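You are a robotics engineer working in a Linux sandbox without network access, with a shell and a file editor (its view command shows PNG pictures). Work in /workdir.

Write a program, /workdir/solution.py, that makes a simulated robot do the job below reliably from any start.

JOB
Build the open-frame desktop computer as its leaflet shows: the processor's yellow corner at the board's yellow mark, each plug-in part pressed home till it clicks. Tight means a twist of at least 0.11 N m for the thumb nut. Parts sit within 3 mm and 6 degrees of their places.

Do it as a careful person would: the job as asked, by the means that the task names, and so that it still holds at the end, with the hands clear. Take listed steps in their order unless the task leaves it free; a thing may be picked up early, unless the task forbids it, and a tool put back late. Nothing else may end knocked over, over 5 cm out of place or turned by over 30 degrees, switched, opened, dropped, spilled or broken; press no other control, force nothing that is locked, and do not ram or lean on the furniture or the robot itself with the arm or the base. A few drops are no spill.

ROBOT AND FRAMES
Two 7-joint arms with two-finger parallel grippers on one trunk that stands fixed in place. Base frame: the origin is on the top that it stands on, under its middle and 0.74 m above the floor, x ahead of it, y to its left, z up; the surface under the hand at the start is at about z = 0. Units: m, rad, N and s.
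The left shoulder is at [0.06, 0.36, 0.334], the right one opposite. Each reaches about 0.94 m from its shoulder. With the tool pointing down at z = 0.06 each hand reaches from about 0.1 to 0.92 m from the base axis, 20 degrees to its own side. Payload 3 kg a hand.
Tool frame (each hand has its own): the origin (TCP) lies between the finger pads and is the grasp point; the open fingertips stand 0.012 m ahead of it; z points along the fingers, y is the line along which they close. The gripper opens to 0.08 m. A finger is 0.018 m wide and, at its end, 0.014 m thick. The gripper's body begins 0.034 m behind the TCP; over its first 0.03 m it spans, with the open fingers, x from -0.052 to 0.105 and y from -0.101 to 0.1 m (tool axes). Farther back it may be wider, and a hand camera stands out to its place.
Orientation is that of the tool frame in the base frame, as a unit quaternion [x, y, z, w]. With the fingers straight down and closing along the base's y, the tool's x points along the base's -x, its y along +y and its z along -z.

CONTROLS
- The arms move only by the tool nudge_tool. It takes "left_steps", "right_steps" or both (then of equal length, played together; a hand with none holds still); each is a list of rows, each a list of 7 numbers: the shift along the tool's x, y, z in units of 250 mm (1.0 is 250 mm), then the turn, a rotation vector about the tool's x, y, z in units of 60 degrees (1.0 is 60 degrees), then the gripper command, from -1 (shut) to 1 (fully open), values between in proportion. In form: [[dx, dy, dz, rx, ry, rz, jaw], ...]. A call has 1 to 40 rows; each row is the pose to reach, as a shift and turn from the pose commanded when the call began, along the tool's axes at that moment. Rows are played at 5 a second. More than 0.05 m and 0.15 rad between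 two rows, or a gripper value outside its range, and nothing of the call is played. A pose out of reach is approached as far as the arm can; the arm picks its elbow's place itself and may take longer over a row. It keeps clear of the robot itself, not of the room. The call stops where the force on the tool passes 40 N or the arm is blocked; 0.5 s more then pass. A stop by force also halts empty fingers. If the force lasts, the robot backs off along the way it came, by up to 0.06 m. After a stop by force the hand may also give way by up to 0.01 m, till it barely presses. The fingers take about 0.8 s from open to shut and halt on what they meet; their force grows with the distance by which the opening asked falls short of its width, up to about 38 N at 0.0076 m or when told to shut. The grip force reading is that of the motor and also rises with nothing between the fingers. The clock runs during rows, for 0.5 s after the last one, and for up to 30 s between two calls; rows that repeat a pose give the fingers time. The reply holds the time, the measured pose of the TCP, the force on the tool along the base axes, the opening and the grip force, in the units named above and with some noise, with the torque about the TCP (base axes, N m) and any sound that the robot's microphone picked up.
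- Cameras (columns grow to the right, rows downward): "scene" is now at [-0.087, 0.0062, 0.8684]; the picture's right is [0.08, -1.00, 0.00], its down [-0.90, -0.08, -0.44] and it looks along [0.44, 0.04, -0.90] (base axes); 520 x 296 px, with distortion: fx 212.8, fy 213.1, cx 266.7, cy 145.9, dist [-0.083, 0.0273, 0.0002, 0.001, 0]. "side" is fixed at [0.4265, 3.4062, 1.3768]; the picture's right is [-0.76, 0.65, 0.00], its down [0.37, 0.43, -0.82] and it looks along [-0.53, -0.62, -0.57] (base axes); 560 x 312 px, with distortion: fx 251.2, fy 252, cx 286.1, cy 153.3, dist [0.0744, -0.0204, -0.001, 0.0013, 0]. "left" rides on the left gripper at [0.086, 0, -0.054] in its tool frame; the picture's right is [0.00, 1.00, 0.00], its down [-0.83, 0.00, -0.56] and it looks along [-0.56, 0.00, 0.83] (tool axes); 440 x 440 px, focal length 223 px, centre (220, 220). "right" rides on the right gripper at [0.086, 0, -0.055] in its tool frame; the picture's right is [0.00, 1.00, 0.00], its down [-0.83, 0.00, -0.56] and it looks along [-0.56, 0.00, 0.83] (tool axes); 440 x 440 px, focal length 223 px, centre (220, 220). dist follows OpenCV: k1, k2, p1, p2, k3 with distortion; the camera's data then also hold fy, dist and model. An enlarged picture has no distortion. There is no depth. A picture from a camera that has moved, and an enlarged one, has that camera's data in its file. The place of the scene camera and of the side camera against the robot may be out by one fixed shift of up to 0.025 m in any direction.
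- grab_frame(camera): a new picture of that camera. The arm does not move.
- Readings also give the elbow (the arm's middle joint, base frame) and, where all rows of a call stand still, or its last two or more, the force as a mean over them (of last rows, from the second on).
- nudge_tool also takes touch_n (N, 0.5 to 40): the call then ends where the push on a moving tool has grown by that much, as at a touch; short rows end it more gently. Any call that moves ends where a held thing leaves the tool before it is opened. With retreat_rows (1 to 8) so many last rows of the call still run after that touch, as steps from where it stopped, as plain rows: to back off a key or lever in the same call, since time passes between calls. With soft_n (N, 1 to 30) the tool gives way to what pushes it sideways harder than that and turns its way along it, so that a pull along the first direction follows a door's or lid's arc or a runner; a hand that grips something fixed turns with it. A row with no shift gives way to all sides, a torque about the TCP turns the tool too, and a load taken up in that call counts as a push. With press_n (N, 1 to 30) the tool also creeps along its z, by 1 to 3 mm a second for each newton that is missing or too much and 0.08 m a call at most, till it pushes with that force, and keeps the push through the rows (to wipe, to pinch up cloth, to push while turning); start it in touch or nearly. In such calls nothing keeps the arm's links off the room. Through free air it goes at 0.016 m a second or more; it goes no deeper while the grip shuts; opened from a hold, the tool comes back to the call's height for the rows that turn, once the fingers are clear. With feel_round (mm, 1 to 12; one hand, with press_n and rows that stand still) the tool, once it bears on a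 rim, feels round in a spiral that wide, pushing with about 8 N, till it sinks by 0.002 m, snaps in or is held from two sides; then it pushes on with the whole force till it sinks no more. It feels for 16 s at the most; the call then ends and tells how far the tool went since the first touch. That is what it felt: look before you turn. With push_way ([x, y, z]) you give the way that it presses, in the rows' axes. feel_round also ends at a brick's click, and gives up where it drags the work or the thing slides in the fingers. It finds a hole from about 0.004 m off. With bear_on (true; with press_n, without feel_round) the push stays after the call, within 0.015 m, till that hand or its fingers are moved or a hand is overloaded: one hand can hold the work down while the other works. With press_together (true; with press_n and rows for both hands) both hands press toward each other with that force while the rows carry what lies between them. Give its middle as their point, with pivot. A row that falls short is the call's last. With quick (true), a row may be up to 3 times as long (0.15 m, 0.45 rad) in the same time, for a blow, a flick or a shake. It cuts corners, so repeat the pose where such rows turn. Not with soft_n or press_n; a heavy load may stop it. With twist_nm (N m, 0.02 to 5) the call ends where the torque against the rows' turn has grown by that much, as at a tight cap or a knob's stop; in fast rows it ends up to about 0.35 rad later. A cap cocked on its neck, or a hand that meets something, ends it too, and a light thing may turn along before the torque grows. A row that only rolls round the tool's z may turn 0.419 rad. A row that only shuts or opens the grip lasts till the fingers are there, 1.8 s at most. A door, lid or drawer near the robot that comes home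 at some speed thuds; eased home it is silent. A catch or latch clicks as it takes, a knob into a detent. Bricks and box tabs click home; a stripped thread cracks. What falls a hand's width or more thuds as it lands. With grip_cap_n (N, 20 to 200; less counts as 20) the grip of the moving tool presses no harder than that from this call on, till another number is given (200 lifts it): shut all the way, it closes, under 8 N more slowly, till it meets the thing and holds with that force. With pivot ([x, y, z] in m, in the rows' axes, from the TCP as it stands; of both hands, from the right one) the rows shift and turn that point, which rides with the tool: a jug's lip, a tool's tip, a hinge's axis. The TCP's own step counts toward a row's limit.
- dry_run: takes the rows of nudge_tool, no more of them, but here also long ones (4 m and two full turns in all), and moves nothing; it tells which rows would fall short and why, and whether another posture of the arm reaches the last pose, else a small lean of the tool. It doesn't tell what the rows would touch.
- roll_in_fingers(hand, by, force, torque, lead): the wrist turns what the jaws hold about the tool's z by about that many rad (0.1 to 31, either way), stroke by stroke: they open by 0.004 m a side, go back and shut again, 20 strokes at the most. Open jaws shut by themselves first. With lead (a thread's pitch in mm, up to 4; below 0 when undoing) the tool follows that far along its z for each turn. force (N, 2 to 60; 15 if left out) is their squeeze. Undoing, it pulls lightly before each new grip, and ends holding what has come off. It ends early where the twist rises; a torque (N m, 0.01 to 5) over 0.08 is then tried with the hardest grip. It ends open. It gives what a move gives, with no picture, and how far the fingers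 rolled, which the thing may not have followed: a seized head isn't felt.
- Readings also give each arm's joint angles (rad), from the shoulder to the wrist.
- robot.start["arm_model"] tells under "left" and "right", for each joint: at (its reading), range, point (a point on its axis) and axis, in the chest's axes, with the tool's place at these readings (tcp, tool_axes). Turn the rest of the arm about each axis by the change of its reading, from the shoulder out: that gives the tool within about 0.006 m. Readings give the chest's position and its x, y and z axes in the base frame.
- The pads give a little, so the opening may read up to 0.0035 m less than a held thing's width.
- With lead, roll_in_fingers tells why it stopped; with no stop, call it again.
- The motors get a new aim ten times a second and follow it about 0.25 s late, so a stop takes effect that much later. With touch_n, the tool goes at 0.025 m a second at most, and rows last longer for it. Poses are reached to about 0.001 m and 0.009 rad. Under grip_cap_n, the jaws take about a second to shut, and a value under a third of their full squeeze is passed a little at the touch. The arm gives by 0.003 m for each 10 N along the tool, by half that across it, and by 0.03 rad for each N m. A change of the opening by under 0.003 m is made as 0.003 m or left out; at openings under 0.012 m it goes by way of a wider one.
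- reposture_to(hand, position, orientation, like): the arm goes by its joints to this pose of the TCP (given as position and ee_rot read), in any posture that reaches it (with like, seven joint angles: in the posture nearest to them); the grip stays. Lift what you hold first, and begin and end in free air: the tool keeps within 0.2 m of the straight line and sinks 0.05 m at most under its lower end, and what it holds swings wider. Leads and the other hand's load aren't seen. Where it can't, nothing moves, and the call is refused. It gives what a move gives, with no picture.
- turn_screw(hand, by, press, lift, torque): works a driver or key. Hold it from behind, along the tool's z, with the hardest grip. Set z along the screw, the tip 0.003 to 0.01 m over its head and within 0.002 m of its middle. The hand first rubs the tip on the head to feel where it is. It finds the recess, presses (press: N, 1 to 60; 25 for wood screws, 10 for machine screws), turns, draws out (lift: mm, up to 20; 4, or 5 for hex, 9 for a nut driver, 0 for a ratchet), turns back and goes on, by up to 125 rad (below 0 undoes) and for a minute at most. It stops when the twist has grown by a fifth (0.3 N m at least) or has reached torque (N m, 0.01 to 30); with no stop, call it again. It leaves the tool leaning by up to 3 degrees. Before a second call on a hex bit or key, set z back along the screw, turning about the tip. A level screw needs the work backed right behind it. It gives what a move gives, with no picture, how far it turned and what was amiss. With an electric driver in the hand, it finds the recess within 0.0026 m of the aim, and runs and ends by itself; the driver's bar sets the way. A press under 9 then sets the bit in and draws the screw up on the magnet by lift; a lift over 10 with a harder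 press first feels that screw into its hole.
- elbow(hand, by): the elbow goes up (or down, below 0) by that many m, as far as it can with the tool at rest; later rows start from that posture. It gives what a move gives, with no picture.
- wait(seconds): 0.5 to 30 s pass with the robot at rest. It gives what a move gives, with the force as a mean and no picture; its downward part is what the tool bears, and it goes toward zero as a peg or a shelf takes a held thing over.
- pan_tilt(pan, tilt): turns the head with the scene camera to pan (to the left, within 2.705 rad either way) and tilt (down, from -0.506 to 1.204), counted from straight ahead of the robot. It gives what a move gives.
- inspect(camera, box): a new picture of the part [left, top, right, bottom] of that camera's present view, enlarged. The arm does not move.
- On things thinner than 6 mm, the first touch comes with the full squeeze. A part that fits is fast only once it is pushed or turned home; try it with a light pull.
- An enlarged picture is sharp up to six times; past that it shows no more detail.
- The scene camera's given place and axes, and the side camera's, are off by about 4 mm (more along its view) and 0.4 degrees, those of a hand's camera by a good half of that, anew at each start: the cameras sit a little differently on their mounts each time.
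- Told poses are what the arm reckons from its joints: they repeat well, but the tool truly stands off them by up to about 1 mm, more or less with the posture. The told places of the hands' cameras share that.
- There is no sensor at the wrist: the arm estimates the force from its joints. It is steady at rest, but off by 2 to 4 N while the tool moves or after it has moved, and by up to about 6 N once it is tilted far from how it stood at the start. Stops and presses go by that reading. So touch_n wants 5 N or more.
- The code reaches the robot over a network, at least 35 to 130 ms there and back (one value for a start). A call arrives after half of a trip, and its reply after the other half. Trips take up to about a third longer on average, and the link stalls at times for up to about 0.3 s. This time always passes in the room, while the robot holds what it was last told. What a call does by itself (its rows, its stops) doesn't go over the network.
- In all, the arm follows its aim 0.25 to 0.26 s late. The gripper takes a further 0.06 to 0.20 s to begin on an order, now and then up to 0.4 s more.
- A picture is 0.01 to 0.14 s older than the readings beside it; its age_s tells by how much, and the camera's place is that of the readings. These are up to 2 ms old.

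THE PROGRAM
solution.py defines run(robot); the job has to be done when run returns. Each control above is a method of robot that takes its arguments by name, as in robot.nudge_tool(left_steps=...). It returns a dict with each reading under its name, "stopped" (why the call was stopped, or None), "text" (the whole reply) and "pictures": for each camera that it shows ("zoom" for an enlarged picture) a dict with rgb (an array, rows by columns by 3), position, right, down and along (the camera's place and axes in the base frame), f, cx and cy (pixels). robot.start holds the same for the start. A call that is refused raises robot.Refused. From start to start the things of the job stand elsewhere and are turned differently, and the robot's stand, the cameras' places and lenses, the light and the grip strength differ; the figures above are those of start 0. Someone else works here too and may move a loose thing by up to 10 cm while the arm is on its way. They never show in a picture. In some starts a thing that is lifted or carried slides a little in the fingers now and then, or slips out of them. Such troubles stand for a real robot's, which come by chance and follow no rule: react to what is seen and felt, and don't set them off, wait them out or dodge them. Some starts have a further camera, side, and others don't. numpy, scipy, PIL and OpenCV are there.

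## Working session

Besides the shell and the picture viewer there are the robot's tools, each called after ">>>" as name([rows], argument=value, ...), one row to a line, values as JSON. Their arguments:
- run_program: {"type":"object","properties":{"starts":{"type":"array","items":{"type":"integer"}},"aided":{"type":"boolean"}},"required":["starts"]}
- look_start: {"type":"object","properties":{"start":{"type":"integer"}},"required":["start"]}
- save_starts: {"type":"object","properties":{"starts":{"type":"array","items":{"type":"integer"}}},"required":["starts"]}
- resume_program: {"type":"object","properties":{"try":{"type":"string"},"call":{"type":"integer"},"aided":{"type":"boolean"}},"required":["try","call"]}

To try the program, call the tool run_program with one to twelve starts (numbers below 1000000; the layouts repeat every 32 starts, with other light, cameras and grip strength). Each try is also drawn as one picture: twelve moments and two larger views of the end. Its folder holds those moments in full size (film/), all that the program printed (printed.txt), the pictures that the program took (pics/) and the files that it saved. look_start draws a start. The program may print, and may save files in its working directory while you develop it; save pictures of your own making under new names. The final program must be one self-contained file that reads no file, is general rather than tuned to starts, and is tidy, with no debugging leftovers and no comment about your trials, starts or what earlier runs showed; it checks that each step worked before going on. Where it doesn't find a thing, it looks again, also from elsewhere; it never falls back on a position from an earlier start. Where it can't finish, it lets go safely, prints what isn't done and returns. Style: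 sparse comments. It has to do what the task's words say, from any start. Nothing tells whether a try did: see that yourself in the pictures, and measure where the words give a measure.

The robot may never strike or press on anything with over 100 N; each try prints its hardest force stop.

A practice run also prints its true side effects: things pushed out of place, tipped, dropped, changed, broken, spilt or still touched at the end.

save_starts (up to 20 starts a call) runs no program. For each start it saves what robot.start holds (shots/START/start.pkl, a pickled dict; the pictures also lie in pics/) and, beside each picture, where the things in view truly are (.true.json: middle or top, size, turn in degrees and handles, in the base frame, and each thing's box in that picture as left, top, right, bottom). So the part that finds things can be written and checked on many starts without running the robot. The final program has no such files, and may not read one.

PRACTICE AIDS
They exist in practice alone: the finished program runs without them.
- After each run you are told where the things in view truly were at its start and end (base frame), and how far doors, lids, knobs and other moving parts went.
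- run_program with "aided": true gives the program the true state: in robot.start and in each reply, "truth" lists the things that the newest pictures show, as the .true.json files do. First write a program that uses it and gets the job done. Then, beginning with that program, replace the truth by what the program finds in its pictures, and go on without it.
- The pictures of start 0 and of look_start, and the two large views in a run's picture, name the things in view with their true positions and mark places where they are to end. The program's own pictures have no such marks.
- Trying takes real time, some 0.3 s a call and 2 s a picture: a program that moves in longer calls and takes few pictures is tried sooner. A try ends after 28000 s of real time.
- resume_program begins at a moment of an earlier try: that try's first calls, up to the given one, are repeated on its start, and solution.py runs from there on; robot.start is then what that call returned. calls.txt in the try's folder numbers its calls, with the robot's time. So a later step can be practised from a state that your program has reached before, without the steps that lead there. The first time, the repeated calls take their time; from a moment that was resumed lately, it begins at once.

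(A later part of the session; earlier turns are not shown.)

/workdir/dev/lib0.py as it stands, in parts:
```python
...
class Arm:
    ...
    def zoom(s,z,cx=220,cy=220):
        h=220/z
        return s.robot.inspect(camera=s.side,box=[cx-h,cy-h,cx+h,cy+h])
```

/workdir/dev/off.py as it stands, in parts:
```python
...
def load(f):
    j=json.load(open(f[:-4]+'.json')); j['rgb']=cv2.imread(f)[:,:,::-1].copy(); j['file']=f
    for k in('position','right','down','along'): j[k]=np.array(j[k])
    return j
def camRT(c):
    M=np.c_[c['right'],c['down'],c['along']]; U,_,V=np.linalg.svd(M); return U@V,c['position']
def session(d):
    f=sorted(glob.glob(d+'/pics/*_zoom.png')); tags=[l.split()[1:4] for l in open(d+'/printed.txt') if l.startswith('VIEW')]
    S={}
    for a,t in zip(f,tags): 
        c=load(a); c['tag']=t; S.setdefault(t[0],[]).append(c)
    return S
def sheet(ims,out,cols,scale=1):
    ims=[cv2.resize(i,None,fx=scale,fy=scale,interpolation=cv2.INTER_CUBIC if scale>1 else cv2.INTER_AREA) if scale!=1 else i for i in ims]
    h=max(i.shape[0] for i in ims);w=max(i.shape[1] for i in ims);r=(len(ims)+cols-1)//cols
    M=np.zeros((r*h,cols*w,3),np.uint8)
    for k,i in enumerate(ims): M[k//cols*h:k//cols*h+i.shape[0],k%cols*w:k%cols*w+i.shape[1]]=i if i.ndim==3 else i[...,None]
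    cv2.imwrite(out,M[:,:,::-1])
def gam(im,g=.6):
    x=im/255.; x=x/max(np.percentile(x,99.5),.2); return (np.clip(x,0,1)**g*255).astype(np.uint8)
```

View /workdir/v/a.png

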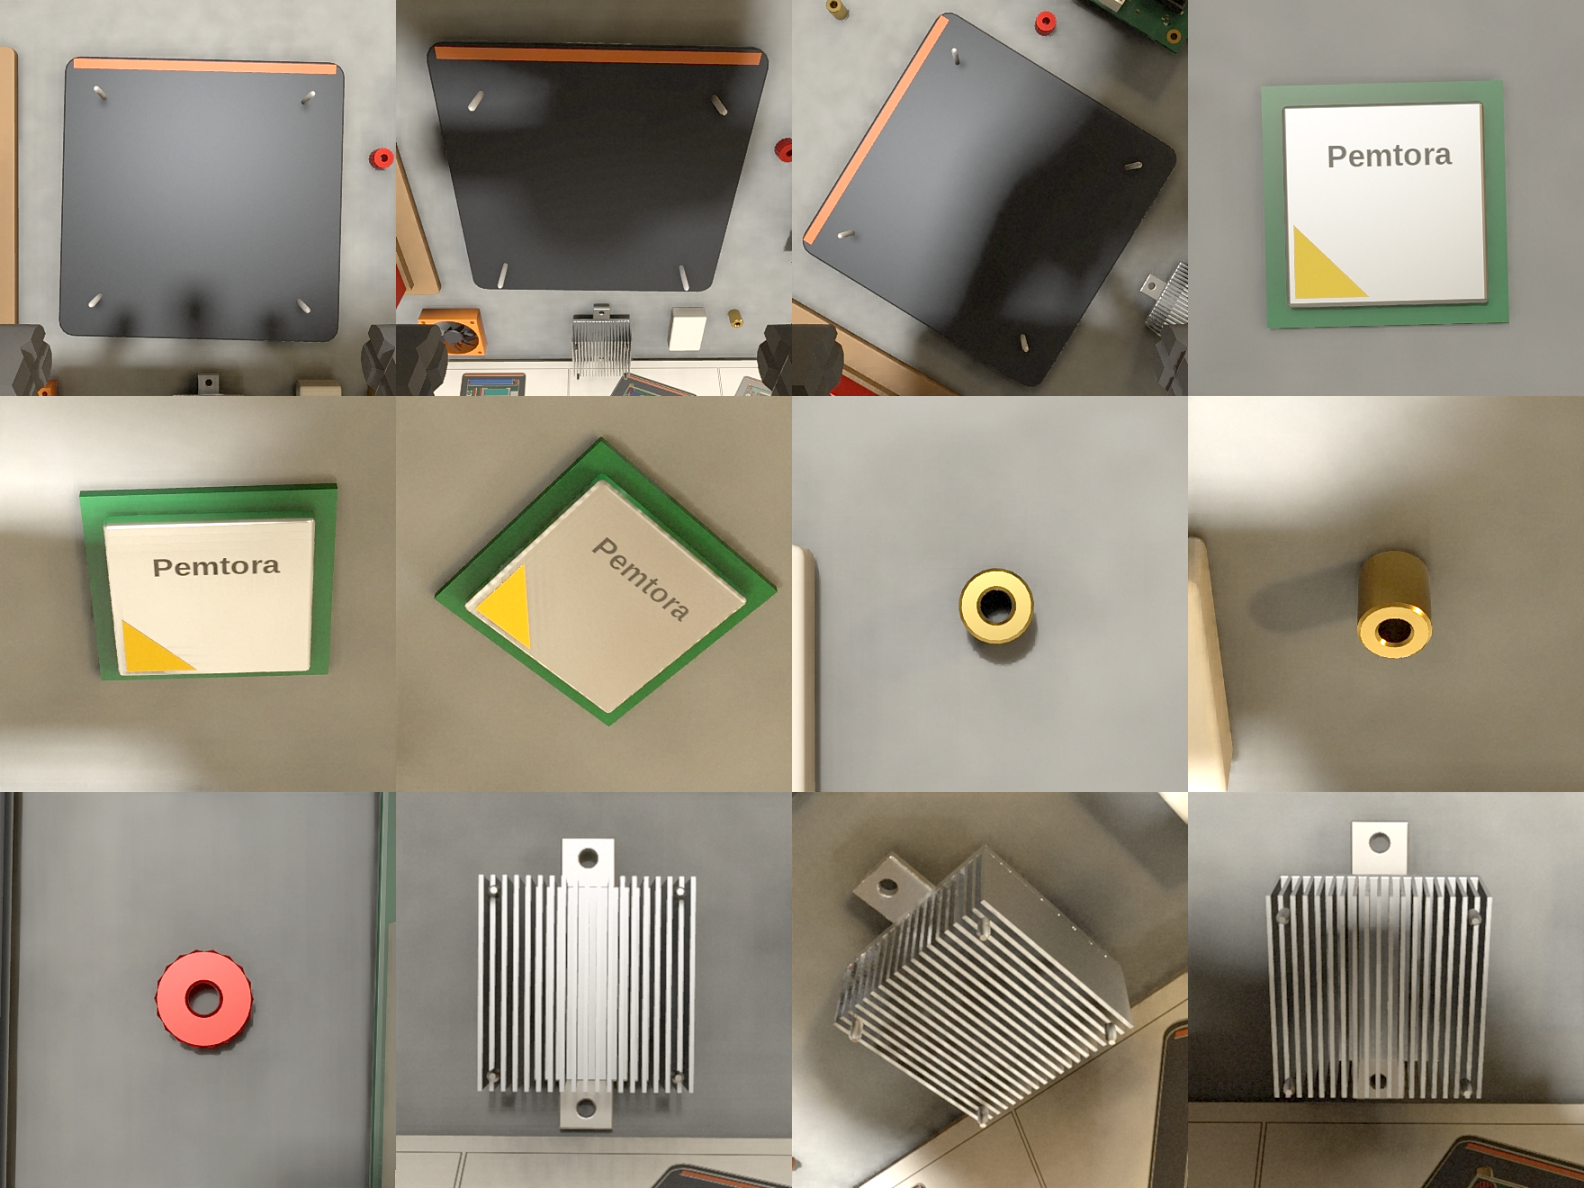

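View /workdir/v/b.png

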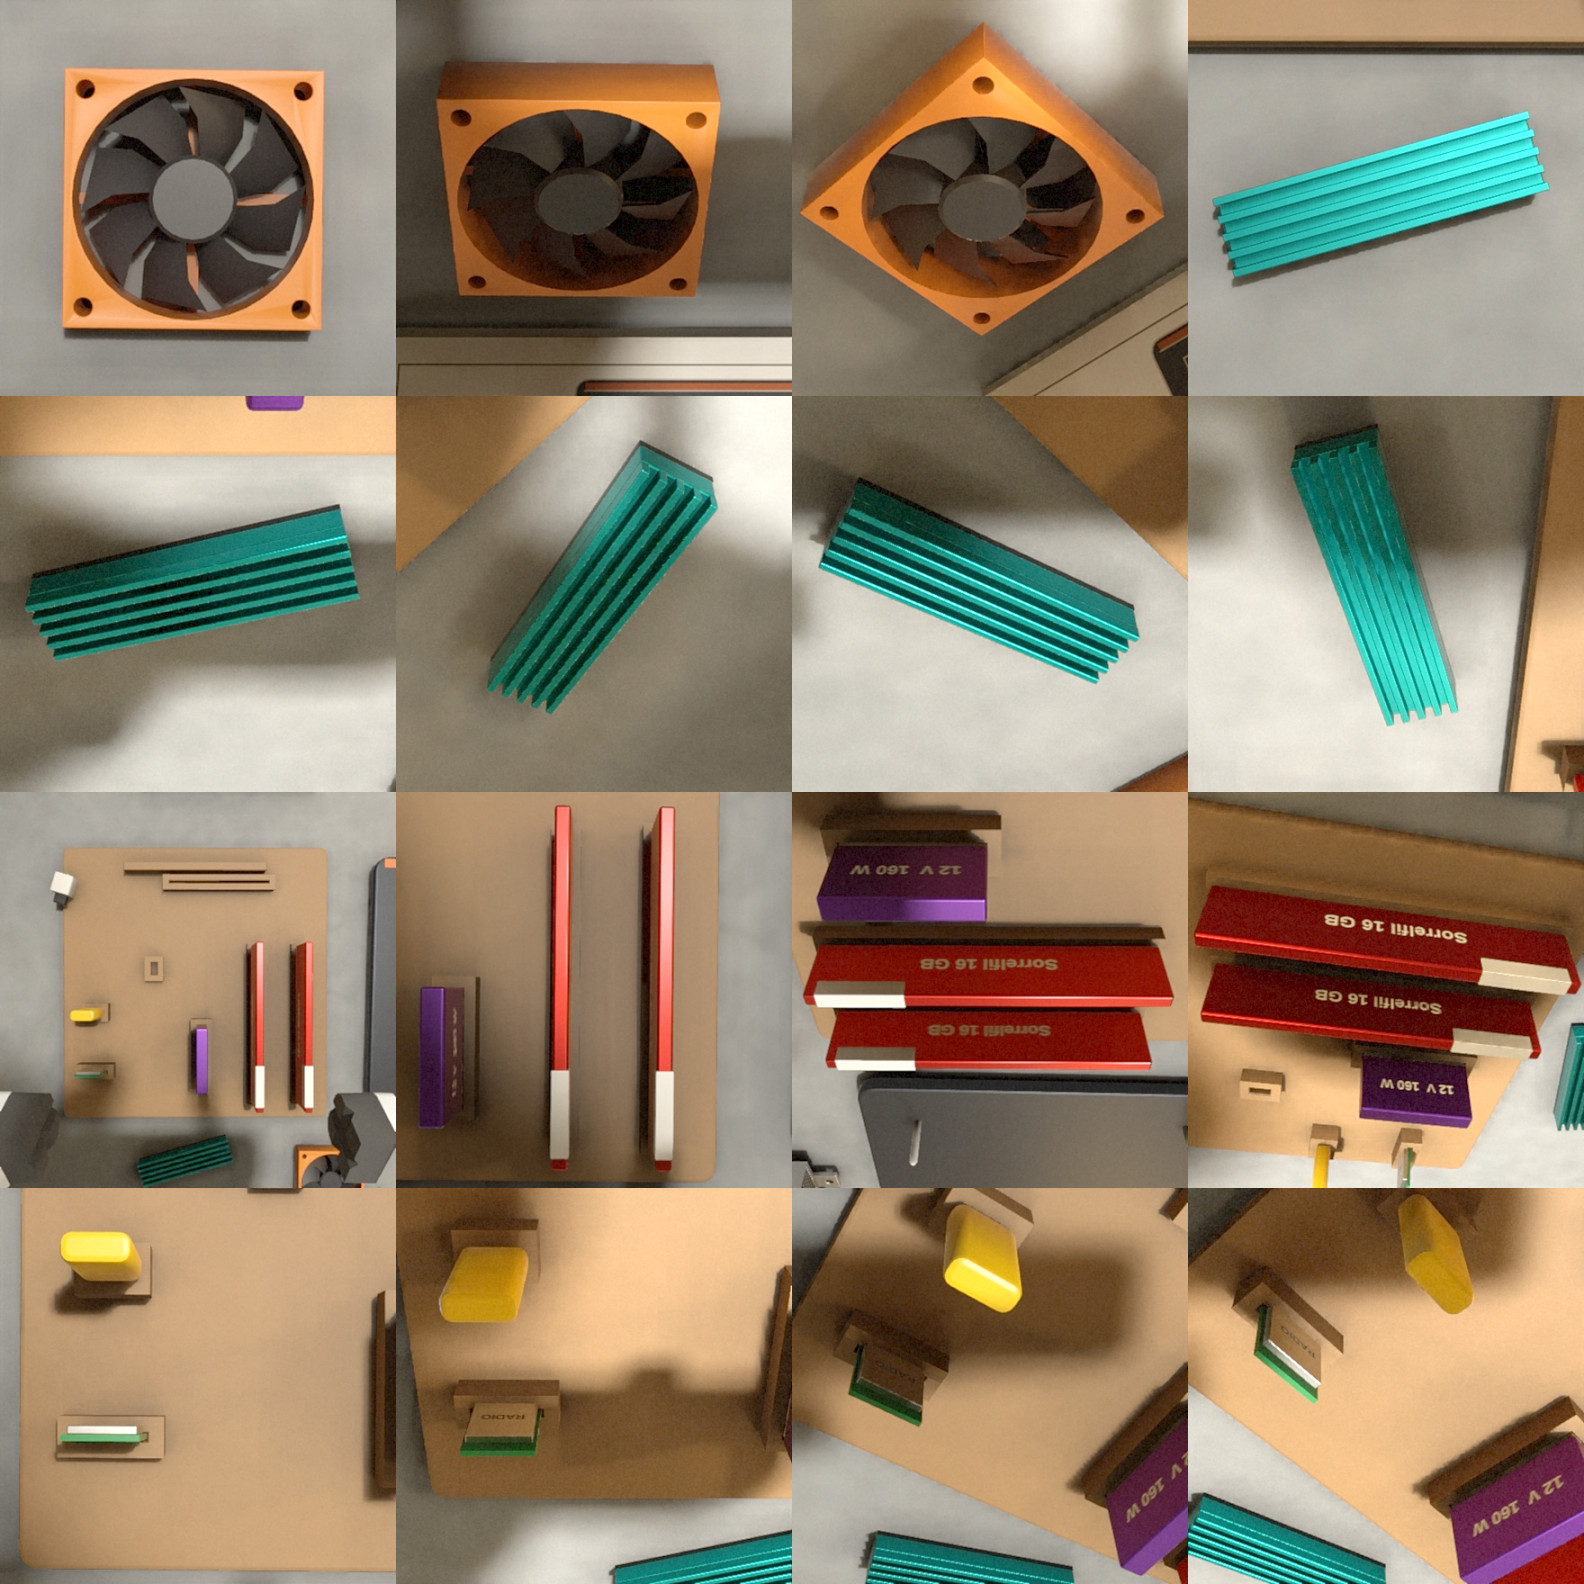

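```bash
cd /workdir; cat > dev/p0_base.py <<'E'
"""Builds the open-frame desktop computer. Lengths are in mm, angles in degrees unless named otherwise."""
import itertools

import cv2
import numpy as np
from scipy.optimize import least_squares
from scipy.spatial import ConvexHull
from scipy.spatial.transform import Rotation

norm = np.linalg.norm


class Trouble(Exception):
    pass


# ---------------------------------------------------------------- poses

def pose(x=0.0, y=0.0, z=0.0, rx=0.0, ry=0.0, rz=0.0):
    T = np.eye(4)
    T[:3, :3] = Rotation.from_euler('xyz', [rx, ry, rz], degrees=True).as_matrix()
    T[:3, 3] = x, y, z
    return T


def twist(v):
    T = np.eye(4)
    T[:3, :3] = Rotation.from_rotvec(v[3:], degrees=True).as_matrix()
    T[:3, 3] = v[:3]
    return T


def untwist(T):
    return np.r_[T[:3, 3], Rotation.from_matrix(T[:3, :3]).as_rotvec(degrees=True)]


def inv(T):
    S = np.eye(4)
    S[:3, :3] = T[:3, :3].T
    S[:3, 3] = -T[:3, :3].T @ T[:3, 3]
    return S


def apply(T, P):
    return np.asarray(P, float) @ T[:3, :3].T + T[:3, 3]


def shifted(T, x=0.0, y=0.0, z=0.0):
    return pose(x, y, z) @ T


def yaw_of(T):
    return np.degrees(np.arctan2(T[1, 0], T[0, 0]))


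def tilt_of(T):
    return np.degrees(np.arccos(np.clip(T[2, 2], -1, 1)))


def wrap(angle, period=360.0):
    return (angle + period / 2) % period - period / 2


def unit(v):
    return v / np.maximum(norm(v, axis=-1, keepdims=True), 1e-9)


def gap(A, B):
    d = untwist(inv(A) @ B)
    return norm(d[:3]), norm(d[3:])


E
cat > dev/p1_fit.py <<'E'
# ---------------------------------------------------------------- shapes and their fit to pictures

def features(rgb):
    c = np.log(np.asarray(rgb, np.float32) + 12)
    r, g, b = c[..., 0], c[..., 1], c[..., 2]
    return np.stack([0.3 * r + 0.5 * g + 0.2 * b, r - g, 0.5 * (r + g) - b], -1)


PAINT = dict(
    any=None, table=(110, 108, 102), frame=(38, 38, 42), stripe=(220, 105, 50), pcb=(30, 85, 50),
    gold=(170, 125, 35), cream=(215, 205, 175), black=(28, 28, 30), steel=(150, 150, 148),
    red=(175, 25, 25), teal=(10, 135, 125), orange=(210, 100, 30), purple=(85, 25, 125),
    yellow=(220, 170, 20), rack=(150, 105, 62), white=(215, 212, 205), blue=(25, 60, 140),
    green=(25, 150, 60), hole=(20, 20, 20), finger=None)
PAINTS = list(PAINT)
TONES = np.array([features(c or (0, 0, 0)) for c in PAINT.values()])
KNOWN = np.array([c is not None for c in PAINT.values()])
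MATT = np.array([p not in ('gold', 'steel', 'hole') for p in PAINTS])


class Solid:
    """A convex body. Edges blunter than `crease` degrees count only where they are its outline."""

    def __init__(self, points, paint, crease=40.0, weight=1.0):
        self.points = np.asarray(points, float)
        self.paint, self.crease, self.weight = paint, crease, weight
        hull = ConvexHull(self.points)
        planes = hull.equations
        self.planes = planes[np.unique(planes.round(5), axis=0, return_index=True)[1]]
        self.edges = []
        for i, (corners, others) in enumerate(zip(hull.simplices, hull.neighbors)):
            for k, j in enumerate(others):
                if j > i and planes[i, :3] @ planes[j, :3] < 0.99999:
                    self.edges.append((*self.points[np.delete(corners, k)], planes[i, :3], planes[j, :3]))

    def moved(self, T):
        return Solid(apply(T, self.points), self.paint, self.crease, self.weight)


def box(x0, x1, y0, y1, z0, z1, paint, bevel=0.0, **more):
    corners = np.array(list(itertools.product((x0, x1), (y0, y1), (z0, z1))), float)
    if not bevel:
        return Solid(corners, paint, **more)
    inward = np.sign(corners.mean(0) - corners) * bevel
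    return Solid(np.vstack([corners + inward * m for m in 1 - np.eye(3)]), paint, crease=80.0, **more)


def prism(outline, z0, z1, paint, **more):
    return Solid([(x, y, z) for x, y in outline for z in (z0, z1)], paint, **more)


def circle(x, y, r, n=24):
    a = np.arange(n) * 2 * np.pi / n
    return np.c_[x + r * np.cos(a), y + r * np.sin(a)]


def lathe(x, y, profile, paint, n=24, **more):
    return Solid([(*p, z) for r, z in profile for p in circle(x, y, r, n)], paint, **more)


def disc(x, y, r, z, paint, n=24, **more):
    return prism(circle(x, y, r, n), z - 0.02, z, paint, **more)


def rounded(x0, x1, y0, y1, r):
    return np.vstack([circle(x, y, r, 16) for x in (x0 + r, x1 - r) for y in (y0 + r, y1 - r)])


class Shape:
    def __init__(self, solids, step=2.0):
        self.solids = list(solids)
        self.planes = np.vstack([s.planes for s in self.solids])
        self.first = np.cumsum([0] + [len(s.planes) for s in self.solids])
        self.paint = np.array([PAINTS.index(s.paint) for s in self.solids])
        self.middles = np.array([s.points.mean(0) for s in self.solids])
        self.radii = np.array([norm(s.points - m, axis=1).max() for s, m in zip(self.solids, self.middles)])
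        self.points = np.vstack([s.points for s in self.solids])
        self.middle = (self.points.min(0) + self.points.max(0)) / 2
        rows = []
        for i, s in enumerate(self.solids):
            for a, b, n1, n2 in s.edges:
                length = norm(b - a)
                if length > 0.25 and s.weight:
                    n = max(1, round(length / step))
                    sharp = n1 @ n2 < np.cos(np.radians(s.crease))
                    share = s.weight * min(1.0, 1.5 * length / n / step)
                    rows += [np.r_[a + (b - a) * (k + 0.5) / n, (b - a) / length, n1, n2, sharp, share, i]
                             for k in range(n)]
        self.samples = np.array(rows).reshape(-1, 15)

    def cast(self, eye, rays):
        """Distance, paint and face normal of the first hit of each unit ray."""
        far = np.full(len(rays), np.inf)
        paint, normal = np.zeros(len(rays), int), np.zeros((len(rays), 3))
        to = self.middles - eye
        near = (to * to).sum(1) - (rays @ to.T) ** 2 < self.radii ** 2
        for i in np.flatnonzero(near.any(0)):
            ids = np.flatnonzero(near[:, i])
            planes = self.planes[self.first[i]:self.first[i + 1]]
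            slope = rays[ids] @ planes[:, :3].T
            t = -(planes[:, :3] @ eye + planes[:, 3]) / np.where(np.abs(slope) < 1e-9, 1e-9, slope)
            entry = np.where(slope < -1e-9, t, -np.inf)
            face, enter = entry.argmax(1), entry.max(1)
            hit = (enter < np.where(slope >= -1e-9, t, np.inf).min(1)) & (enter > 0) & (enter < far[ids])
            far[ids[hit]], paint[ids[hit]], normal[ids[hit]] = enter[hit], self.paint[i], planes[face[hit], :3]
        return far, paint, normal


class View:
    """A picture with its camera's pose T, and the (shape, pose) pairs known to stand in it."""

    def __init__(self, picture, T, others=(), tool=None):
        self.rgb = np.ascontiguousarray(picture['rgb'], np.uint8)
        self.f, self.c = picture['f'], np.array([picture['cx'], picture['cy']]) - 0.5
        self.T, self.others, self.tool = T, list(others), tool
        self.size = np.array(self.rgb.shape[1::-1])
        self.blurred = {}

    def tones(self, blur):
        if blur not in self.blurred:
            self.blurred[blur] = features(cv2.GaussianBlur(self.rgb.astype(np.float32), (0, 0), blur))
        return self.blurred[blur]

    def project(self, P):
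        Q = apply(inv(self.T), P)
        return Q[..., :2] / np.maximum(Q[..., 2:], 1.0) * self.f + self.c

    def rays(self, uv):
        xy = (np.asarray(uv, float) - self.c) / self.f
        return unit(np.concatenate([xy, np.ones_like(xy[..., :1])], -1) @ self.T[:3, :3].T)

    def on_level(self, uv, z):
        rays = self.rays(uv)
        return self.T[:3, 3] + rays * ((z - self.T[2, 3]) / np.minimum(rays[..., 2:], -1e-3))

    def inside(self, uv, margin=2.0):
        return ((uv >= margin) & (uv <= self.size - 1 - margin)).all(-1)

    def sample(self, uv, blur=0.8):
        flat = uv.reshape(-1, 2).astype(np.float32)
        grid = np.vstack([flat, np.zeros((256 - len(flat) % 256, 2), np.float32)]).reshape(-1, 256, 2)
        out = cv2.remap(self.tones(blur), grid, None, cv2.INTER_LINEAR, borderMode=cv2.BORDER_REPLICATE)
        return out.reshape(-1, 3)[:len(flat)].reshape(*uv.shape[:-1], 3)

    def cast(self, uv, things):
        rays = self.rays(uv)
        far, paint = np.full(len(rays), np.inf), np.zeros(len(rays), int)
        normal, which = np.zeros((len(rays), 3)), np.full(len(rays), -1)
        for i, (shape, T) in enumerate(things):
            d, p, n = shape.cast(apply(inv(T), self.T[:3, 3]), rays @ T[:3, :3])
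            hit = d < far
            far[hit], paint[hit], normal[hit], which[hit] = d[hit], p[hit], n[hit] @ T[:3, :3].T, i
        return far, paint, normal, which


class Outline:
    """The edges that a shape at pose T shows in a view, with the change of tone expected across each."""

    def __init__(self, shape, T, view, ground='any', most=900):
        s = shape.samples
        sight = apply(inv(T), view.T[:3, 3]) - s[:, :3]
        a, b = (s[:, 6:9] * sight).sum(1) > 0, (s[:, 9:12] * sight).sum(1) > 0
        keep = ((a != b) | (a & b & (s[:, 12] > 0))) & view.inside(view.project(apply(T, s[:, :3])), 4)
        s = s[keep]
        if len(s) > most:
            s = s[np.random.default_rng(0).choice(len(s), most, replace=False)]
        P = apply(T, s[:, :3])
        uv = view.project(P)
        along = view.project(apply(T, s[:, :3] + s[:, 3:6])) - uv
        across = unit(along) @ np.array([[0.0, 1.0], [-1.0, 0.0]])
        far = norm(P - view.T[:3, 3], axis=1)
        aside = np.maximum(0.8, 0.15 * view.f / far)[:, None] * across
        things = [(shape, T)] + view.others
        (d1, p1, n1, w1), (d2, p2, n2, w2) = (view.cast(uv + k * aside, things) for k in (-1, 1))
        slack = 1.0 + 4 * far / view.f
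        own = ((w1 == 0) & (d1 < far + 3 * slack)) | ((w2 == 0) & (d2 < far + 3 * slack))
        seen = own & (view.cast(uv, things)[0] > far - 0.6) & (np.minimum(d1, d2) > far - 3 * slack)
        p1, p2 = (np.where(w < 0, PAINTS.index(ground), p) for p, w in ((p1, w1), (p2, w2)))
        flush = (p1 == p2) & ((n1 * n2).sum(1) > 0.9)
        keep = seen & ~flush & (norm(along, axis=1) > 0.3 * view.f / far)
        change = (TONES[p2] - TONES[p1]) * (KNOWN[p1] & KNOWN[p2])[:, None]
        change[:, 0] *= MATT[p1] & MATT[p2] & (np.abs(change[:, 0]) > 0.7)
        self.view, self.points, self.uv, self.across = view, s[keep, :3], uv[keep], across[keep]
        self.change = (unit(change) * (norm(change, axis=1) > 0.3)[:, None])[keep]
        self.weight = (s[:, 13] * np.where(p1 == p2, 0.35, 1.0))[keep]
        self.scale = (view.f / far)[keep]
        self.samples = s[keep]

    def strength(self, step):
        """How well changes of tone `step` (samples, places, 3) pass for these edges."""
        size = norm(step, axis=-1)
        agree = (step * self.change[:, None]).sum(-1) / (size + 1e-6)
        signed = self.change.any(1)[:, None]
        return size * np.where(signed, np.clip(0.45 + agree, 0, 1), 1.0)

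    def profile(self, reach, stride):
        k = np.arange(-reach - 1, reach + 2) * stride
        tones = self.view.sample(self.uv[:, None] + k[:, None] * self.across[:, None], round(0.7 * stride, 1))
        return self.strength(tones[:, 2:] - tones[:, :-2])

    def slopes(self, T, axes):
        """Pixels that each edge moves across itself per mm or degree of a twist in the frame `axes`."""
        P = apply(inv(axes) @ T, self.points)
        return np.stack([((self.view.project(apply(axes @ twist(0.05 * e), P)) - self.uv) * self.across).sum(1)
                         for e in np.eye(6)], 1) / 0.05


def soft(strength):
    return strength ** 2 / (strength ** 2 + 0.12 ** 2)


def peaks(outline, reach, stride):
    r = outline.profile(reach + 1, stride)
    left, mid, right = r[:, :-2], r[:, 1:-1], r[:, 2:]
    k = np.arange(-reach, reach + 1)
    value = np.where((mid >= left) & (mid > right), mid / (mid + 0.25) * np.exp(-(k / reach) ** 2), 0)
    i, j = np.arange(len(r)), value.argmax(1)
    a, b, c = left[i, j], mid[i, j], right[i, j]
    return (k[j] + 0.5 * (c - a) / np.maximum(2 * b - a - c, 1e-6)) * stride, soft(b) * (value[i, j] > 0)


class Fit:
    def __init__(self, T, score, count, outlines=()):
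        self.T, self.score, self.count, self.outlines = T, score, count, outlines


def refine(shape, T, views, free, ground='any', frame=None, reach=(1.5, 0.8, 0.5, 0.4)):
    """Least-squares fit of the edges. `free`: how far the pose may be off along the six axes of `frame`."""
    free = np.maximum(np.array(free, float), 1e-4)
    local = pose(*shape.middle) if frame is None else inv(T) @ frame
    total, score, count, outlines = np.zeros(6), 0.0, 0.0, []
    for span in reach:
        outlines = [o for o in (Outline(shape, T, v, ground) for v in views) if len(o.uv) > 3]
        if not outlines:
            return Fit(T, 0.0, 0.0)
        axes, rows = T @ local, []
        for o in outlines:
            pixels = max(2.0, span * np.median(o.scale))
            stride = max(1.0, round(pixels / 6))
            o.offset, o.found = peaks(o, int(np.ceil(pixels / stride)), stride)
            rows.append(np.c_[o.slopes(T, axes), o.offset, o.found, o.weight, np.full(len(o.uv), pixels)])
        rows = np.vstack(rows)
        J, (offset, found, weight, pixels) = rows[:, :6], rows[:, 6:].T
        step = np.zeros(6)
        for width in (1.0, 0.6, 0.4, 0.3, 0.3):
            w = weight * found / (1 + ((offset - J @ step) / (width * pixels)) ** 2) ** 2 / (0.5 * pixels) ** 2
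            step = np.linalg.solve(J.T * w @ J + np.diag(free ** -2.0), J.T * w @ offset - total / free ** 2)
        T, total = axes @ twist(step) @ inv(local), total + step
        good = found * np.exp(-((offset - J @ step) / (0.6 * pixels)) ** 2)
        score, count = (weight * good).sum() / weight.sum(), weight.sum()
    return Fit(T, score, count, outlines)


def scan(shape, T, views, shifts, ground='any', grain=1.0, most=300):
    """Scores the shape at pose T moved by each of `shifts`; `grain` is their spacing."""
    total, count = np.zeros(len(shifts)), 8.0
    for view in views:
        o = Outline(shape, T, view, ground, most)
        if len(o.uv) < 4:
            continue
        stride = max(1.0, round(0.6 * grain * np.median(o.scale)))
        uv = view.project(apply(T, o.points)[:, None] + shifts)
        a, b = (view.sample(uv + k * stride * o.across[:, None], round(0.7 * stride, 1)) for k in (-1, 1))
        total += o.weight @ (soft(0.6 * o.strength(b - a)) * view.inside(uv))
        count += o.weight.sum()
    return total / count


def grid(spans, grain):
    return np.array(list(itertools.product(*(np.arange(-round(s / grain), round(s / grain) + 1) * grain
                                             for s in spans))))


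def search(shape, guesses, views, shifts, free, ground='any', grain=1.0, frame=None, tries=3):
    """Tries each guess at each shift and refines the best few."""
    ranked = []
    for T in guesses:
        scores = scan(shape, T, views, shifts, ground, grain)
        ranked.append((scores.max(), shifted(T, *shifts[scores.argmax()])))
    ranked.sort(key=lambda pair: -pair[0])
    reach = tuple(r for r in (4.0, 2.5) if r < 1.6 * grain) + (1.5, 0.8, 0.5, 0.4)
    fits = [refine(shape, T, views, free, ground, frame, reach) for _, T in ranked[:tries]]
    return max(fits, key=lambda fit: fit.score * fit.count / (fit.count + 8))


E
cat > dev/dbg.py <<'E'
def overlay(view, things, scale=2, ground='any', g=.6):
    x=view.rgb/255.; x=x/max(np.percentile(x,99.5),.2); im=(np.clip(x,0,1)**g*255).astype(np.uint8)
    im=cv2.resize(im,None,fx=scale,fy=scale,interpolation=cv2.INTER_CUBIC)
    for shape,T in things:
        o=Outline(shape,T,view,ground,most=4000)
        for (u,v),w in zip((o.uv+.5)*scale-.5,o.weight):
            cv2.circle(im,(int(round(u*16)),int(round(v*16))),16,(255,0,255) if w>.4 else (0,255,255),-1,cv2.LINE_AA,4)
    return im
def show(T):
    return np.round(np.r_[T[:3,3],Rotation.from_matrix(T[:3,:3]).as_euler('xyz',degrees=True)],2).tolist()
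E
cat >> dev/off.py <<'E'
for _f in ('p0_base','p1_fit','p2_parts','dbg'):
    if os.path.exists(f'/workdir/dev/{_f}.py'): exec(open(f'/workdir/dev/{_f}.py').read())
np.set_printoptions(suppress=True,precision=3,linewidth=170)
def camT(c):
    T=np.eye(4); T[:3,:3],p=camRT(c); T[:3,3]=p*1000; return T
def ortho(view,T,x0,x1,y0,y1,res=.15,gridmm=10,g=.6):
    xs=np.arange(x0,x1,res); ys=np.arange(y1,y0,-res); X,Y=np.meshgrid(xs,ys)
    uv=view.project(apply(T,np.stack([X,Y,0*X],-1))).astype(np.float32)
    im=cv2.remap(gam(view.rgb,g),uv,None,cv2.INTER_CUBIC)
    if gridmm:
        ov=im.copy()
        for x in np.arange(np.ceil(x0/gridmm)*gridmm,x1,gridmm):
            u=int(round((x-x0)/res)); cv2.line(ov,(u,0),(u,im.shape[0]),(0,255,255),1); cv2.putText(im,'%d'%x,(u+2,12),0,.4,(255,255,0),1)
        for y in np.arange(np.ceil(y0/gridmm)*gridmm,y1,gridmm):
            v=int(round((y1-y)/res)); cv2.line(ov,(0,v),(im.shape[1],v),(0,255,255),1); cv2.putText(im,'%d'%y,(2,v-2),0,.4,(255,255,0),1)
        im=cv2.addWeighted(im,.75,ov,.25,0)
    return im
E
cat > t1.py <<'E'
import sys,time; sys.path.insert(0,'dev')
from off import *
S=session('runs/005_start0')
sol=[box(-85,85,-85,85,-2,0,'pcb'),box(-85,-63,-52,60,0,31,'steel',weight=0)]
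for x in(-76,76):
    for y in (-76,76): sol+=[disc(x,y,5,.03,'gold')]
B=Shape(sol)
ims=[]
for c in S['board']:
    v=View(c,camT(c)); t=time.time()
    f=search(B,[pose(346,330,22,rz=a) for a in(-92.5,-91.5)],[v],grid((6,6,0),1.),(5,5,5,1,1,2),'table',tries=1)
    print(c['tag'],show(f.T),round(f.score,2),round(f.count),time.time()-t)
    ims.append(overlay(v,[(B,f.T)],1))
v=View(S['board'][0],camT(S['board'][0])); f=search(B,[pose(346,330,22,rz=-92)],[v],grid((6,6,0),1.),(5,5,5,1,1,2),'table',tries=1)
sheet([ortho(v,f.T,-95,95,-95,95,.14)],'v/a.png',1)
E
python3 t1.py
```

```text
['board', '0', '0'] [347.86, 330.91, 23.85, 0.55, 0.06, -91.73] 0.65 418 0.041483402252197266
['board', '45', '0'] [345.56, 332.63, 23.86, 0.86, 0.28, -91.62] 0.66 407 0.028409957885742188
['board', '80', '20'] [343.63, 330.87, 25.01, -0.1, 0.09, -91.72] 0.75 505 0.026531219482421875
['board', '120', '34'] [343.07, 329.01, 25.3, -0.13, -0.18, -91.76] 0.67 422 0.025817155838012695
['board', '60', '34'] [343.95, 330.79, 24.98, 0.04, -0.07, -91.73] 0.73 430 0.026042699813842773
['board', '0', '20'] [347.69, 331.47, 24.91, 0.22, -0.04, -91.67] 0.72 466 0.02631402015686035
['board', '0', '-15'] [348.52, 331.04, 23.53, -0.54, -0.14, -91.75] 0.72 416 0.027381181716918945
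['board', '-45', '0'] [348.62, 328.36, 23.58, 0.28, -0.0, -91.79] 0.71 406 0.025033950805664062
['board', '-80', '20'] [348.79, 326.65, 24.39, 0.45, 0.01, -91.76] 0.65 562 0.026651859283447266
['board', '-110', '34'] [348.38, 325.86, 21.21, 0.15, -0.64, -91.68] 0.49 548 0.028712987899780273
['board', '-60', '20'] [349.23, 328.57, 24.38, -0.21, -0.79, -92.05] 0.69 380 0.026397705078125
```

View /workdir/v/a.png

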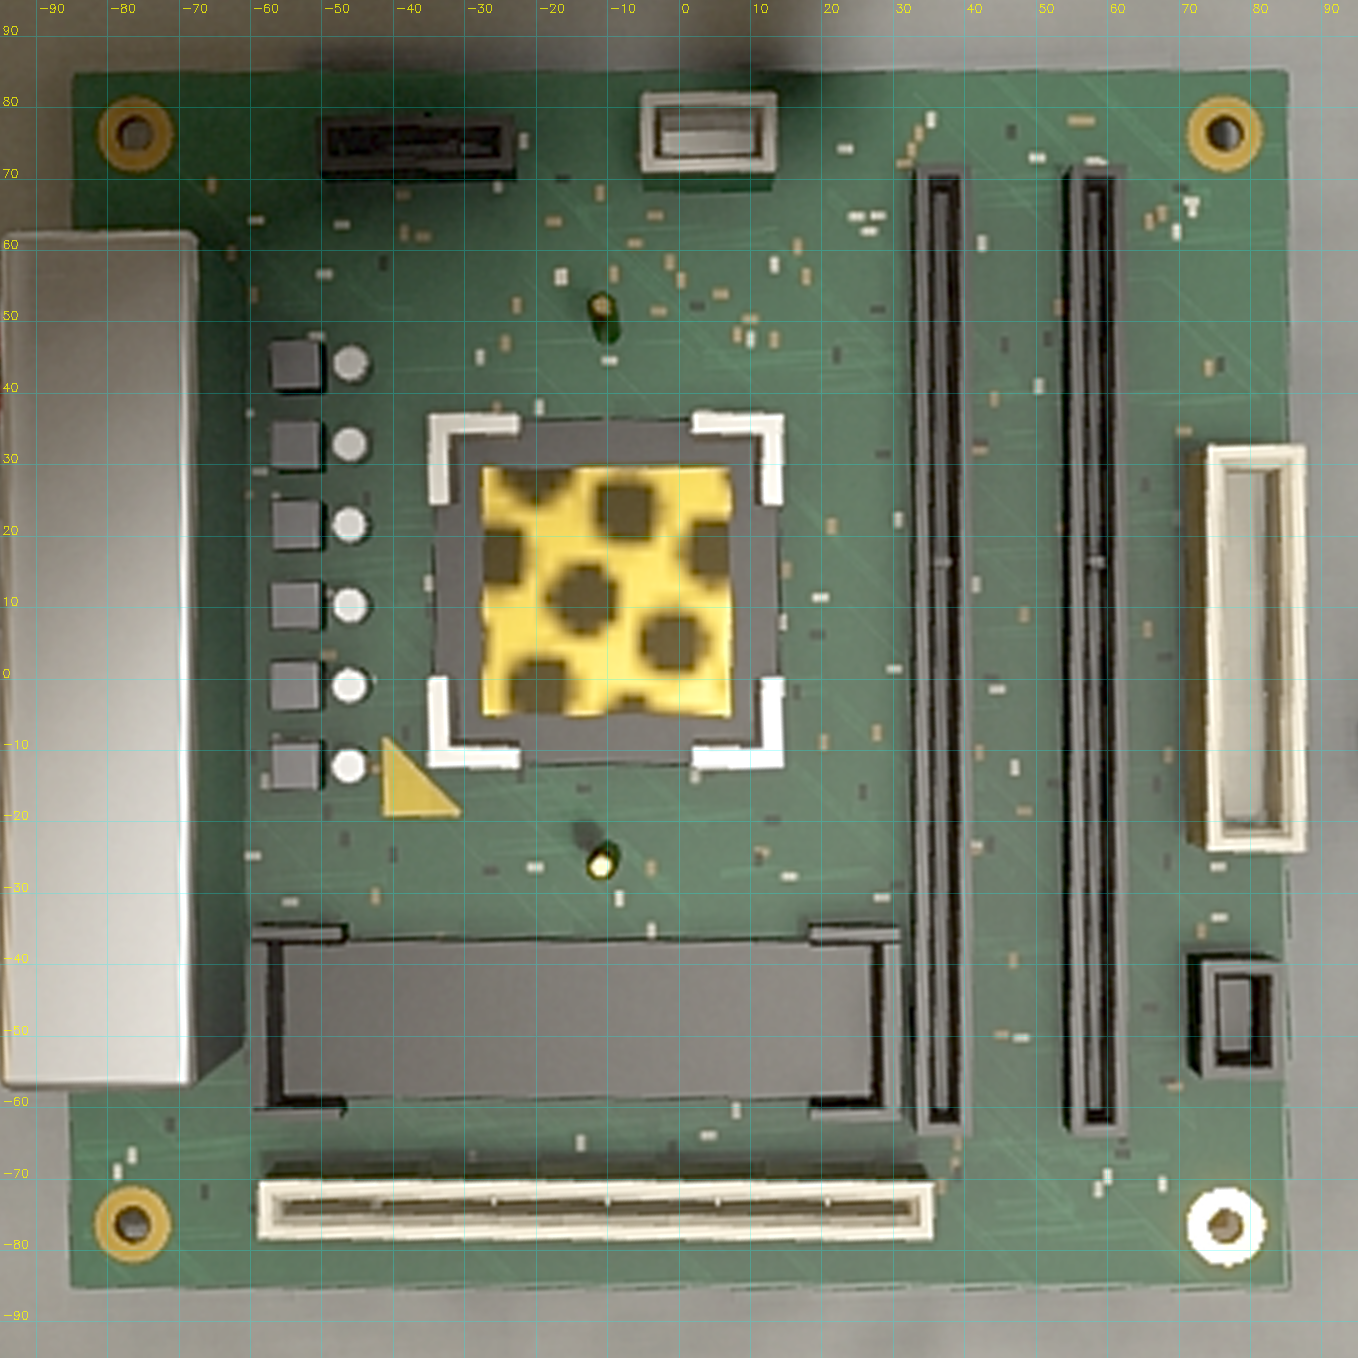

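```bash
cd /workdir; cat >> dev/off.py <<'E'
def bind(shape):
    """per sample: solid, vertex a, vertex b, t"""
    out=[]
    for s in shape.samples:
        so=shape.solids[int(s[14])]; best=None
        for a,b,n1,n2 in so.edges:
            if np.allclose(n1,s[6:9]) and np.allclose(n2,s[9:12]):
                t=(s[:3]-a)@(b-a)/((b-a)@(b-a))
                if -1e-6<=t<=1+1e-6 and norm(a+t*(b-a)-s[:3])<1e-5: best=(a,b,t);break
        a,b,t=best
        out.append((int(s[14]),norm(so.points-a,axis=1).argmin(),norm(so.points-b,axis=1).argmin(),t))
    return out
def bundle(build,par,pics,T,C=None,sigC=(1e-4,)*6,sigT=(3,3,3,1,1,2),sigD=(.4,.4,.4,.08,.08,.08),ground='table',reach=(1.5,1.5,1,1,.7,.7,.5,.5,.4,.4),sigP=2.,fixed=(),D=None,step=1.5,others=None):
    """T: part pose; C: camera correction; D: per-view deviation"""
    C=np.eye(4) if C is None else C; par=dict(par); names=[k for k in par if k not in fixed]; par0=dict(par)
    views=[View(c,c['T'] if 'T' in c else camT(c),c.get('others',())) for c in pics]; told=[v.T for v in views]
    D=np.zeros((len(pics),6)) if D is None else D.copy(); totC=np.zeros(6); totT=np.zeros(6); n=len(names)
    for span in reach:
        sh=Shape(build(par),step)
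        off=np.cumsum([0]+[len(s.points) for s in sh.solids])
        ia=np.zeros(len(sh.samples),int); ib=ia.copy(); tt=np.zeros(len(ia))
        for i,so in enumerate(sh.solids):
            m=np.flatnonzero(sh.samples[:,14]==i)
            if not len(m): continue
            A=np.array([e[0] for e in so.edges]);B=np.array([e[1] for e in so.edges]); P=sh.samples[m,:3]
            t=np.clip(((P[:,None]-A)*(B-A)).sum(-1)/np.maximum(((B-A)**2).sum(-1),1e-12),0,1); d=norm(A+t[...,None]*(B-A)-P[:,None],axis=-1); e=d.argmin(1)
            tt[m]=t[np.arange(len(m)),e]
            ia[m]=off[i]+norm(so.points[None]-A[e][:,None],axis=-1).argmin(1); ib[m]=off[i]+norm(so.points[None]-B[e][:,None],axis=-1).argmin(1)
        dV=[(np.vstack([s.points for s in build({**par,k:par[k]+.01})])-sh.points)/.01 for k in names]
        sh.samples=np.c_[sh.samples,np.arange(len(ia))]
        Js=[];R=[]
        for i,v in enumerate(views):
            v.T=told[i]@C@twist(D[i])
            o=Outline(sh,T,v,ground,most=3000)
            if len(o.uv)<4: continue
            px=max(2.,span*np.median(o.scale)); st=max(1.,round(px/6)); offs,found=peaks(o,int(np.ceil(px/st)),st)
            J=np.zeros((len(offs),n+12+6*len(views))); ids=o.samples[:,15].astype(int)
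            for k in range(n):
                d=dV[k][ia[ids]]*(1-tt[ids,None])+dV[k][ib[ids]]*tt[ids,None]
                if d.any(): J[:,k]=((v.project(apply(T,o.points+.01*d))-o.uv)*o.across).sum(1)/.01
            J[:,n:n+6]=o.slopes(T,T); Jc=-o.slopes(T,v.T); J[:,n+6:n+12]=Jc; J[:,n+12+6*i:n+18+6*i]=Jc
            Js.append(J);R.append(np.c_[offs,found,o.weight,np.full(len(offs),px)])
        J=np.vstack(Js);offs,found,wt,px=np.vstack(R).T
        sig=np.maximum(np.r_[[sigP]*n,sigT,sigC,np.tile(sigD,len(views))],1e-4); tot=np.r_[[par[k]-par0[k] for k in names],totT,totC,D.ravel()]
        x=np.zeros(J.shape[1])
        for width in(1,.6,.4,.3):
            w=wt*found/(1+((offs-J@x)/(width*px))**2)**2/(.5*px)**2
            H=J.T*w@J+np.diag(sig**-2.); x=np.linalg.solve(H,J.T*w@offs-tot/sig**2)
        for k,nm in enumerate(names): par[nm]+=x[k]
        T=T@twist(x[n:n+6]); totT+=x[n:n+6]; C=C@twist(x[n+6:n+12]); totC+=x[n+6:n+12]; D+=x[n+12:].reshape(-1,6)
    sd=np.sqrt(np.diag(np.linalg.inv(H)))
    print(' '.join('%s=%.2f%s'%(k,par[k],'?' if sd[i]>.15 else '') for i,k in enumerate(names)))
    print('T',show(T),'C',np.round(untwist(C),2),'score %.2f'%((wt*found*np.exp(-((offs-J@x)/(.6*px))**2)).sum()/wt.sum()))
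    for i,v in enumerate(views): v.T=told[i]@C@twist(D[i])
    return par,T,C,D,views,Shape(build(par),step)
class P_(dict):
    __getattr__=dict.__getitem__
def slotp(name,x,y,a,b,h): return {name+'x':x,name+'y':y,name+'a':a,name+'b':b,name+'h':h}
def slotb(p,n,paint,z0=0,**k): return box(p[n+'x']-p[n+'a'],p[n+'x']+p[n+'a'],p[n+'y']-p[n+'b'],p[n+'y']+p[n+'b'],z0,p[n+'h'],paint,**k)
E
cat > t1.py <<'E'
import sys,time,pickle; sys.path.insert(0,'dev')
from off import *
S=session('runs/005_start0')
pics=S['board']+[load(f) for f in sorted(glob.glob('runs/003_start0/pics/*zoom.png'))[:8]]
def b0(p):
    p=P_(p)
    sol=[box(-p.w,p.w,-p.w,p.w,-p.t,0,'pcb'),box(-85,-61,-51,56,0,31,'steel',weight=0)]
    for x in(-p.r,p.r):
        for y in (-p.r,p.r): sol+=[disc(x,y,p.R,.03,'gold')]
    return sol
par=dict(w=85,t=2,r=76.2,R=5.2)
C=twist([1,-2.5,1.5,0,0,0])
par,T,C,D,views,sh=bundle(b0,par,pics,pose(346,330,22,rz=-91.7),C,sigC=(3,3,3,.4,.4,.4),reach=(4,4,3,3,2,2,1.5,1,1,.7,.7),fixed=('w',))
def b1(p):
    p=P_(p)
    sol=[box(-p.w,p.w,-p.w,p.w,-p.t,0,'pcb'),slotb(p,'io','steel',-.5,bevel=.6)]
    for x in(-p.r,p.r):
        for y in (-p.r,p.r): sol+=[disc(x,y,p.R,.03,'gold')]
    for n,c in dict(wl='black',usb='steel',m1='black',m2='black',pw='cream',bt='black',pci='cream',drv='black',cpu='black').items(): sol.append(slotb(p,n,c))
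    sol.append(box(p.cpux-p.g,p.cpux+p.g,p.cpuy-p.g,p.cpuy+p.g,0,p.cpuh+.05,'gold'))
    for sx in(-1,1):
        for sy in(-1,1):
            sol.append(box(p.cpux+sx*p.ko,p.cpux+sx*p.ki,p.cpuy+sy*p.ko,p.cpuy+sy*p.kl,p.cpuh,p.kh,'steel'))
            sol.append(box(p.cpux+sx*p.ko,p.cpux+sx*p.kl,p.cpuy+sy*p.ko,p.cpuy+sy*p.ki,p.cpuh,p.kh,'steel'))
            sol.append(box(p.drvx+sx*p.dl,p.drvx+sx*p.do,p.drvy+sy*p.dwi,p.drvy+sy*p.dwo,0,p.dh,'black'))
        sol.append(box(p.drvx+sx*p.di,p.drvx+sx*p.do,p.drvy-p.dwo,p.drvy+p.dwo,0,p.dh,'black'))
        sol.append(lathe(p.pinx,p.piny+sx*p.pind,[(p.pinr,0),(p.pinr,p.pinh-2),(p.pint,p.pinh)],'gold'))
    for k in range(6):
        y=p.cy0+k*p.cp
        sol.append(box(p.chx-p.cha,p.chx+p.cha,y-p.cha,y+p.cha,0,p.chh,'frame'))
        sol.append(lathe(p.cax,y,[(p.car,0),(p.car,p.cah)],'steel'))
    sol.append(prism([(p.tx,p.ty),(p.tx+p.ts,p.ty),(p.tx,p.ty+p.ts)],0,.05,'yellow'))
    return sol
for a in (('io',-73,2.5,12,53.5,31),('wl',-36,73,13.3,3.3,8),('usb',4,73.7,9,5.2,10),('m1',35,4,3.5,65.3,8),('m2',56,4,3.5,65.3,8),('pw',77,4.3,6.5,27,13),('bt',76,-46,5.3,7.8,8),('pci',-11.3,-71.7,45.3,3.9,11),('drv',-14,-47,43,11,3),('cpu',-10,12,24,24,3)): par.update(slotp(*a))
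par.update(g=17,ko=24,ki=21.5,kl=12,kh=6.5,dl=31.5,do=44,di=42,dwi=11,dwo=13,dh=8,pinx=-10,piny=12,pind=36,pinr=2,pint=1.2,pinh=20,cy0=-12,cp=11,chx=-52.5,cha=3.4,chh=6,cax=-45,car=2.3,cah=9,tx=-41.5,ty=-19.3,ts=11)
par,T,C,D,views,sh=bundle(b1,par,pics,T,C,sigC=(3,3,3,.4,.4,.4),D=D,reach=(1.2,1,1,.7,.7,.5,.5,.4,.4),fixed=('w',))
print(D.round(2))
pickle.dump((par,T,C,D),open('v/board.pk','wb'))
sheet([overlay(views[i],[(sh,T)],2) for i in (3,9,12,14)],'v/a.png',2,.9)
E
time python3 t1.py
```

```text
t=2.74? r=76.26 R=5.48
T [345.78, 328.99, 23.1, -0.01, -0.28, -91.98] C [-2.03 -1.81  1.22  0.11 -0.07  0.18] score 0.77
t=3.16? r=76.25 R=5.50 iox=-72.80 ioy=2.33 ioa=12.36 iob=53.78 ioh=29.49 wlx=-36.19 wly=73.32 wla=13.48 wlb=3.74 wlh=6.59 usbx=3.99 usby=73.24 usba=9.21 usbb=5.38 usbh=11.90 m1x=35.28 m1y=3.95 m1a=2.87 m1b=66.07 m1h=7.49 m2x=56.29 m2y=3.93 m2a=2.90 m2b=66.04 m2h=7.38 pwx=77.23 pwy=4.00 pwa=6.58 pwb=27.18 pwh=11.93 btx=76.19 bty=-46.14 bta=5.38 btb=7.91 bth=8.81 pcix=-11.08 pciy=-71.25 pcia=45.23 pcib=3.91 pcih=11.44 drvx=-14.09 drvy=-47.06 drva=43.00? drvb=10.76 drvh=3.09 cpux=-10.03 cpuy=12.06 cpua=23.81 cpub=23.85 cpuh=2.92 g=17.19 ko=24.37 ki=21.48 kl=11.84 kh=5.87 dl=32.23 do=44.39 di=41.92 dwi=11.40 dwo=13.02 dh=7.39 pinx=-10.03 piny=12.04 pind=36.66 pinr=1.81 pint=1.39 pinh=18.72? cy0=-12.03 cp=11.05 chx=-52.56 cha=3.27 chh=5.96 cax=-45.15 car=2.49 cah=5.69 tx=-41.47 ty=-19.38 ts=12.01
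T [345.67, 329.03, 23.59, 0.06, -0.22, -91.72] C [-2.15 -2.39  1.01 -0.02 -0.02 -0.06] score 0.67
[[ 0.12  0.13 -0.16  0.01  0.05  0.01]
 [-0.1  -0.1  -0.21  0.03 -0.02  0.06]
 [-0.12 -0.07  0.03 -0.03 -0.01 -0.04]
 [ 0.04 -0.05 -0.13 -0.01 -0.03 -0.06]
 [-0.03  0.23 -0.07 -0.06 -0.03 -0.02]
 [ 0.1  -0.27 -0.05  0.01 -0.05  0.03]
 [ 0.19  0.21  0.03  0.03  0.04  0.04]
 [ 0.42  0.03 -0.44  0.05  0.03  0.01]
 [-0.21 -0.31  0.16  0.   -0.03 -0.11]
 [-0.04  0.14  0.56  0.03 -0.03  0.04]
 [-0.1  -0.25  0.22 -0.02  0.01 -0.05]
 [-0.04  0.15 -0.13  0.02  0.02  0.02]
 [-0.11 -0.18  0.13 -0.04  0.02  0.01]
 [-0.1   0.16  0.1   0.03  0.03 -0.01]
 [ 0.25 -0.22 -0.06 -0.05 -0.02  0.04]
 [ 0.17  0.24  0.08  0.03  0.    0.06]
 [-0.3  -0.05 -0.13 -0.02 -0.04 -0.02]
 [-0.39 -0.05 -0.29 -0.01  0.01 -0.02]
 [ 0.24  0.24  0.34  0.    0.05 -0.01]]
real	0m33.296s
user	0m36.357s
sys	0m1.134s
```

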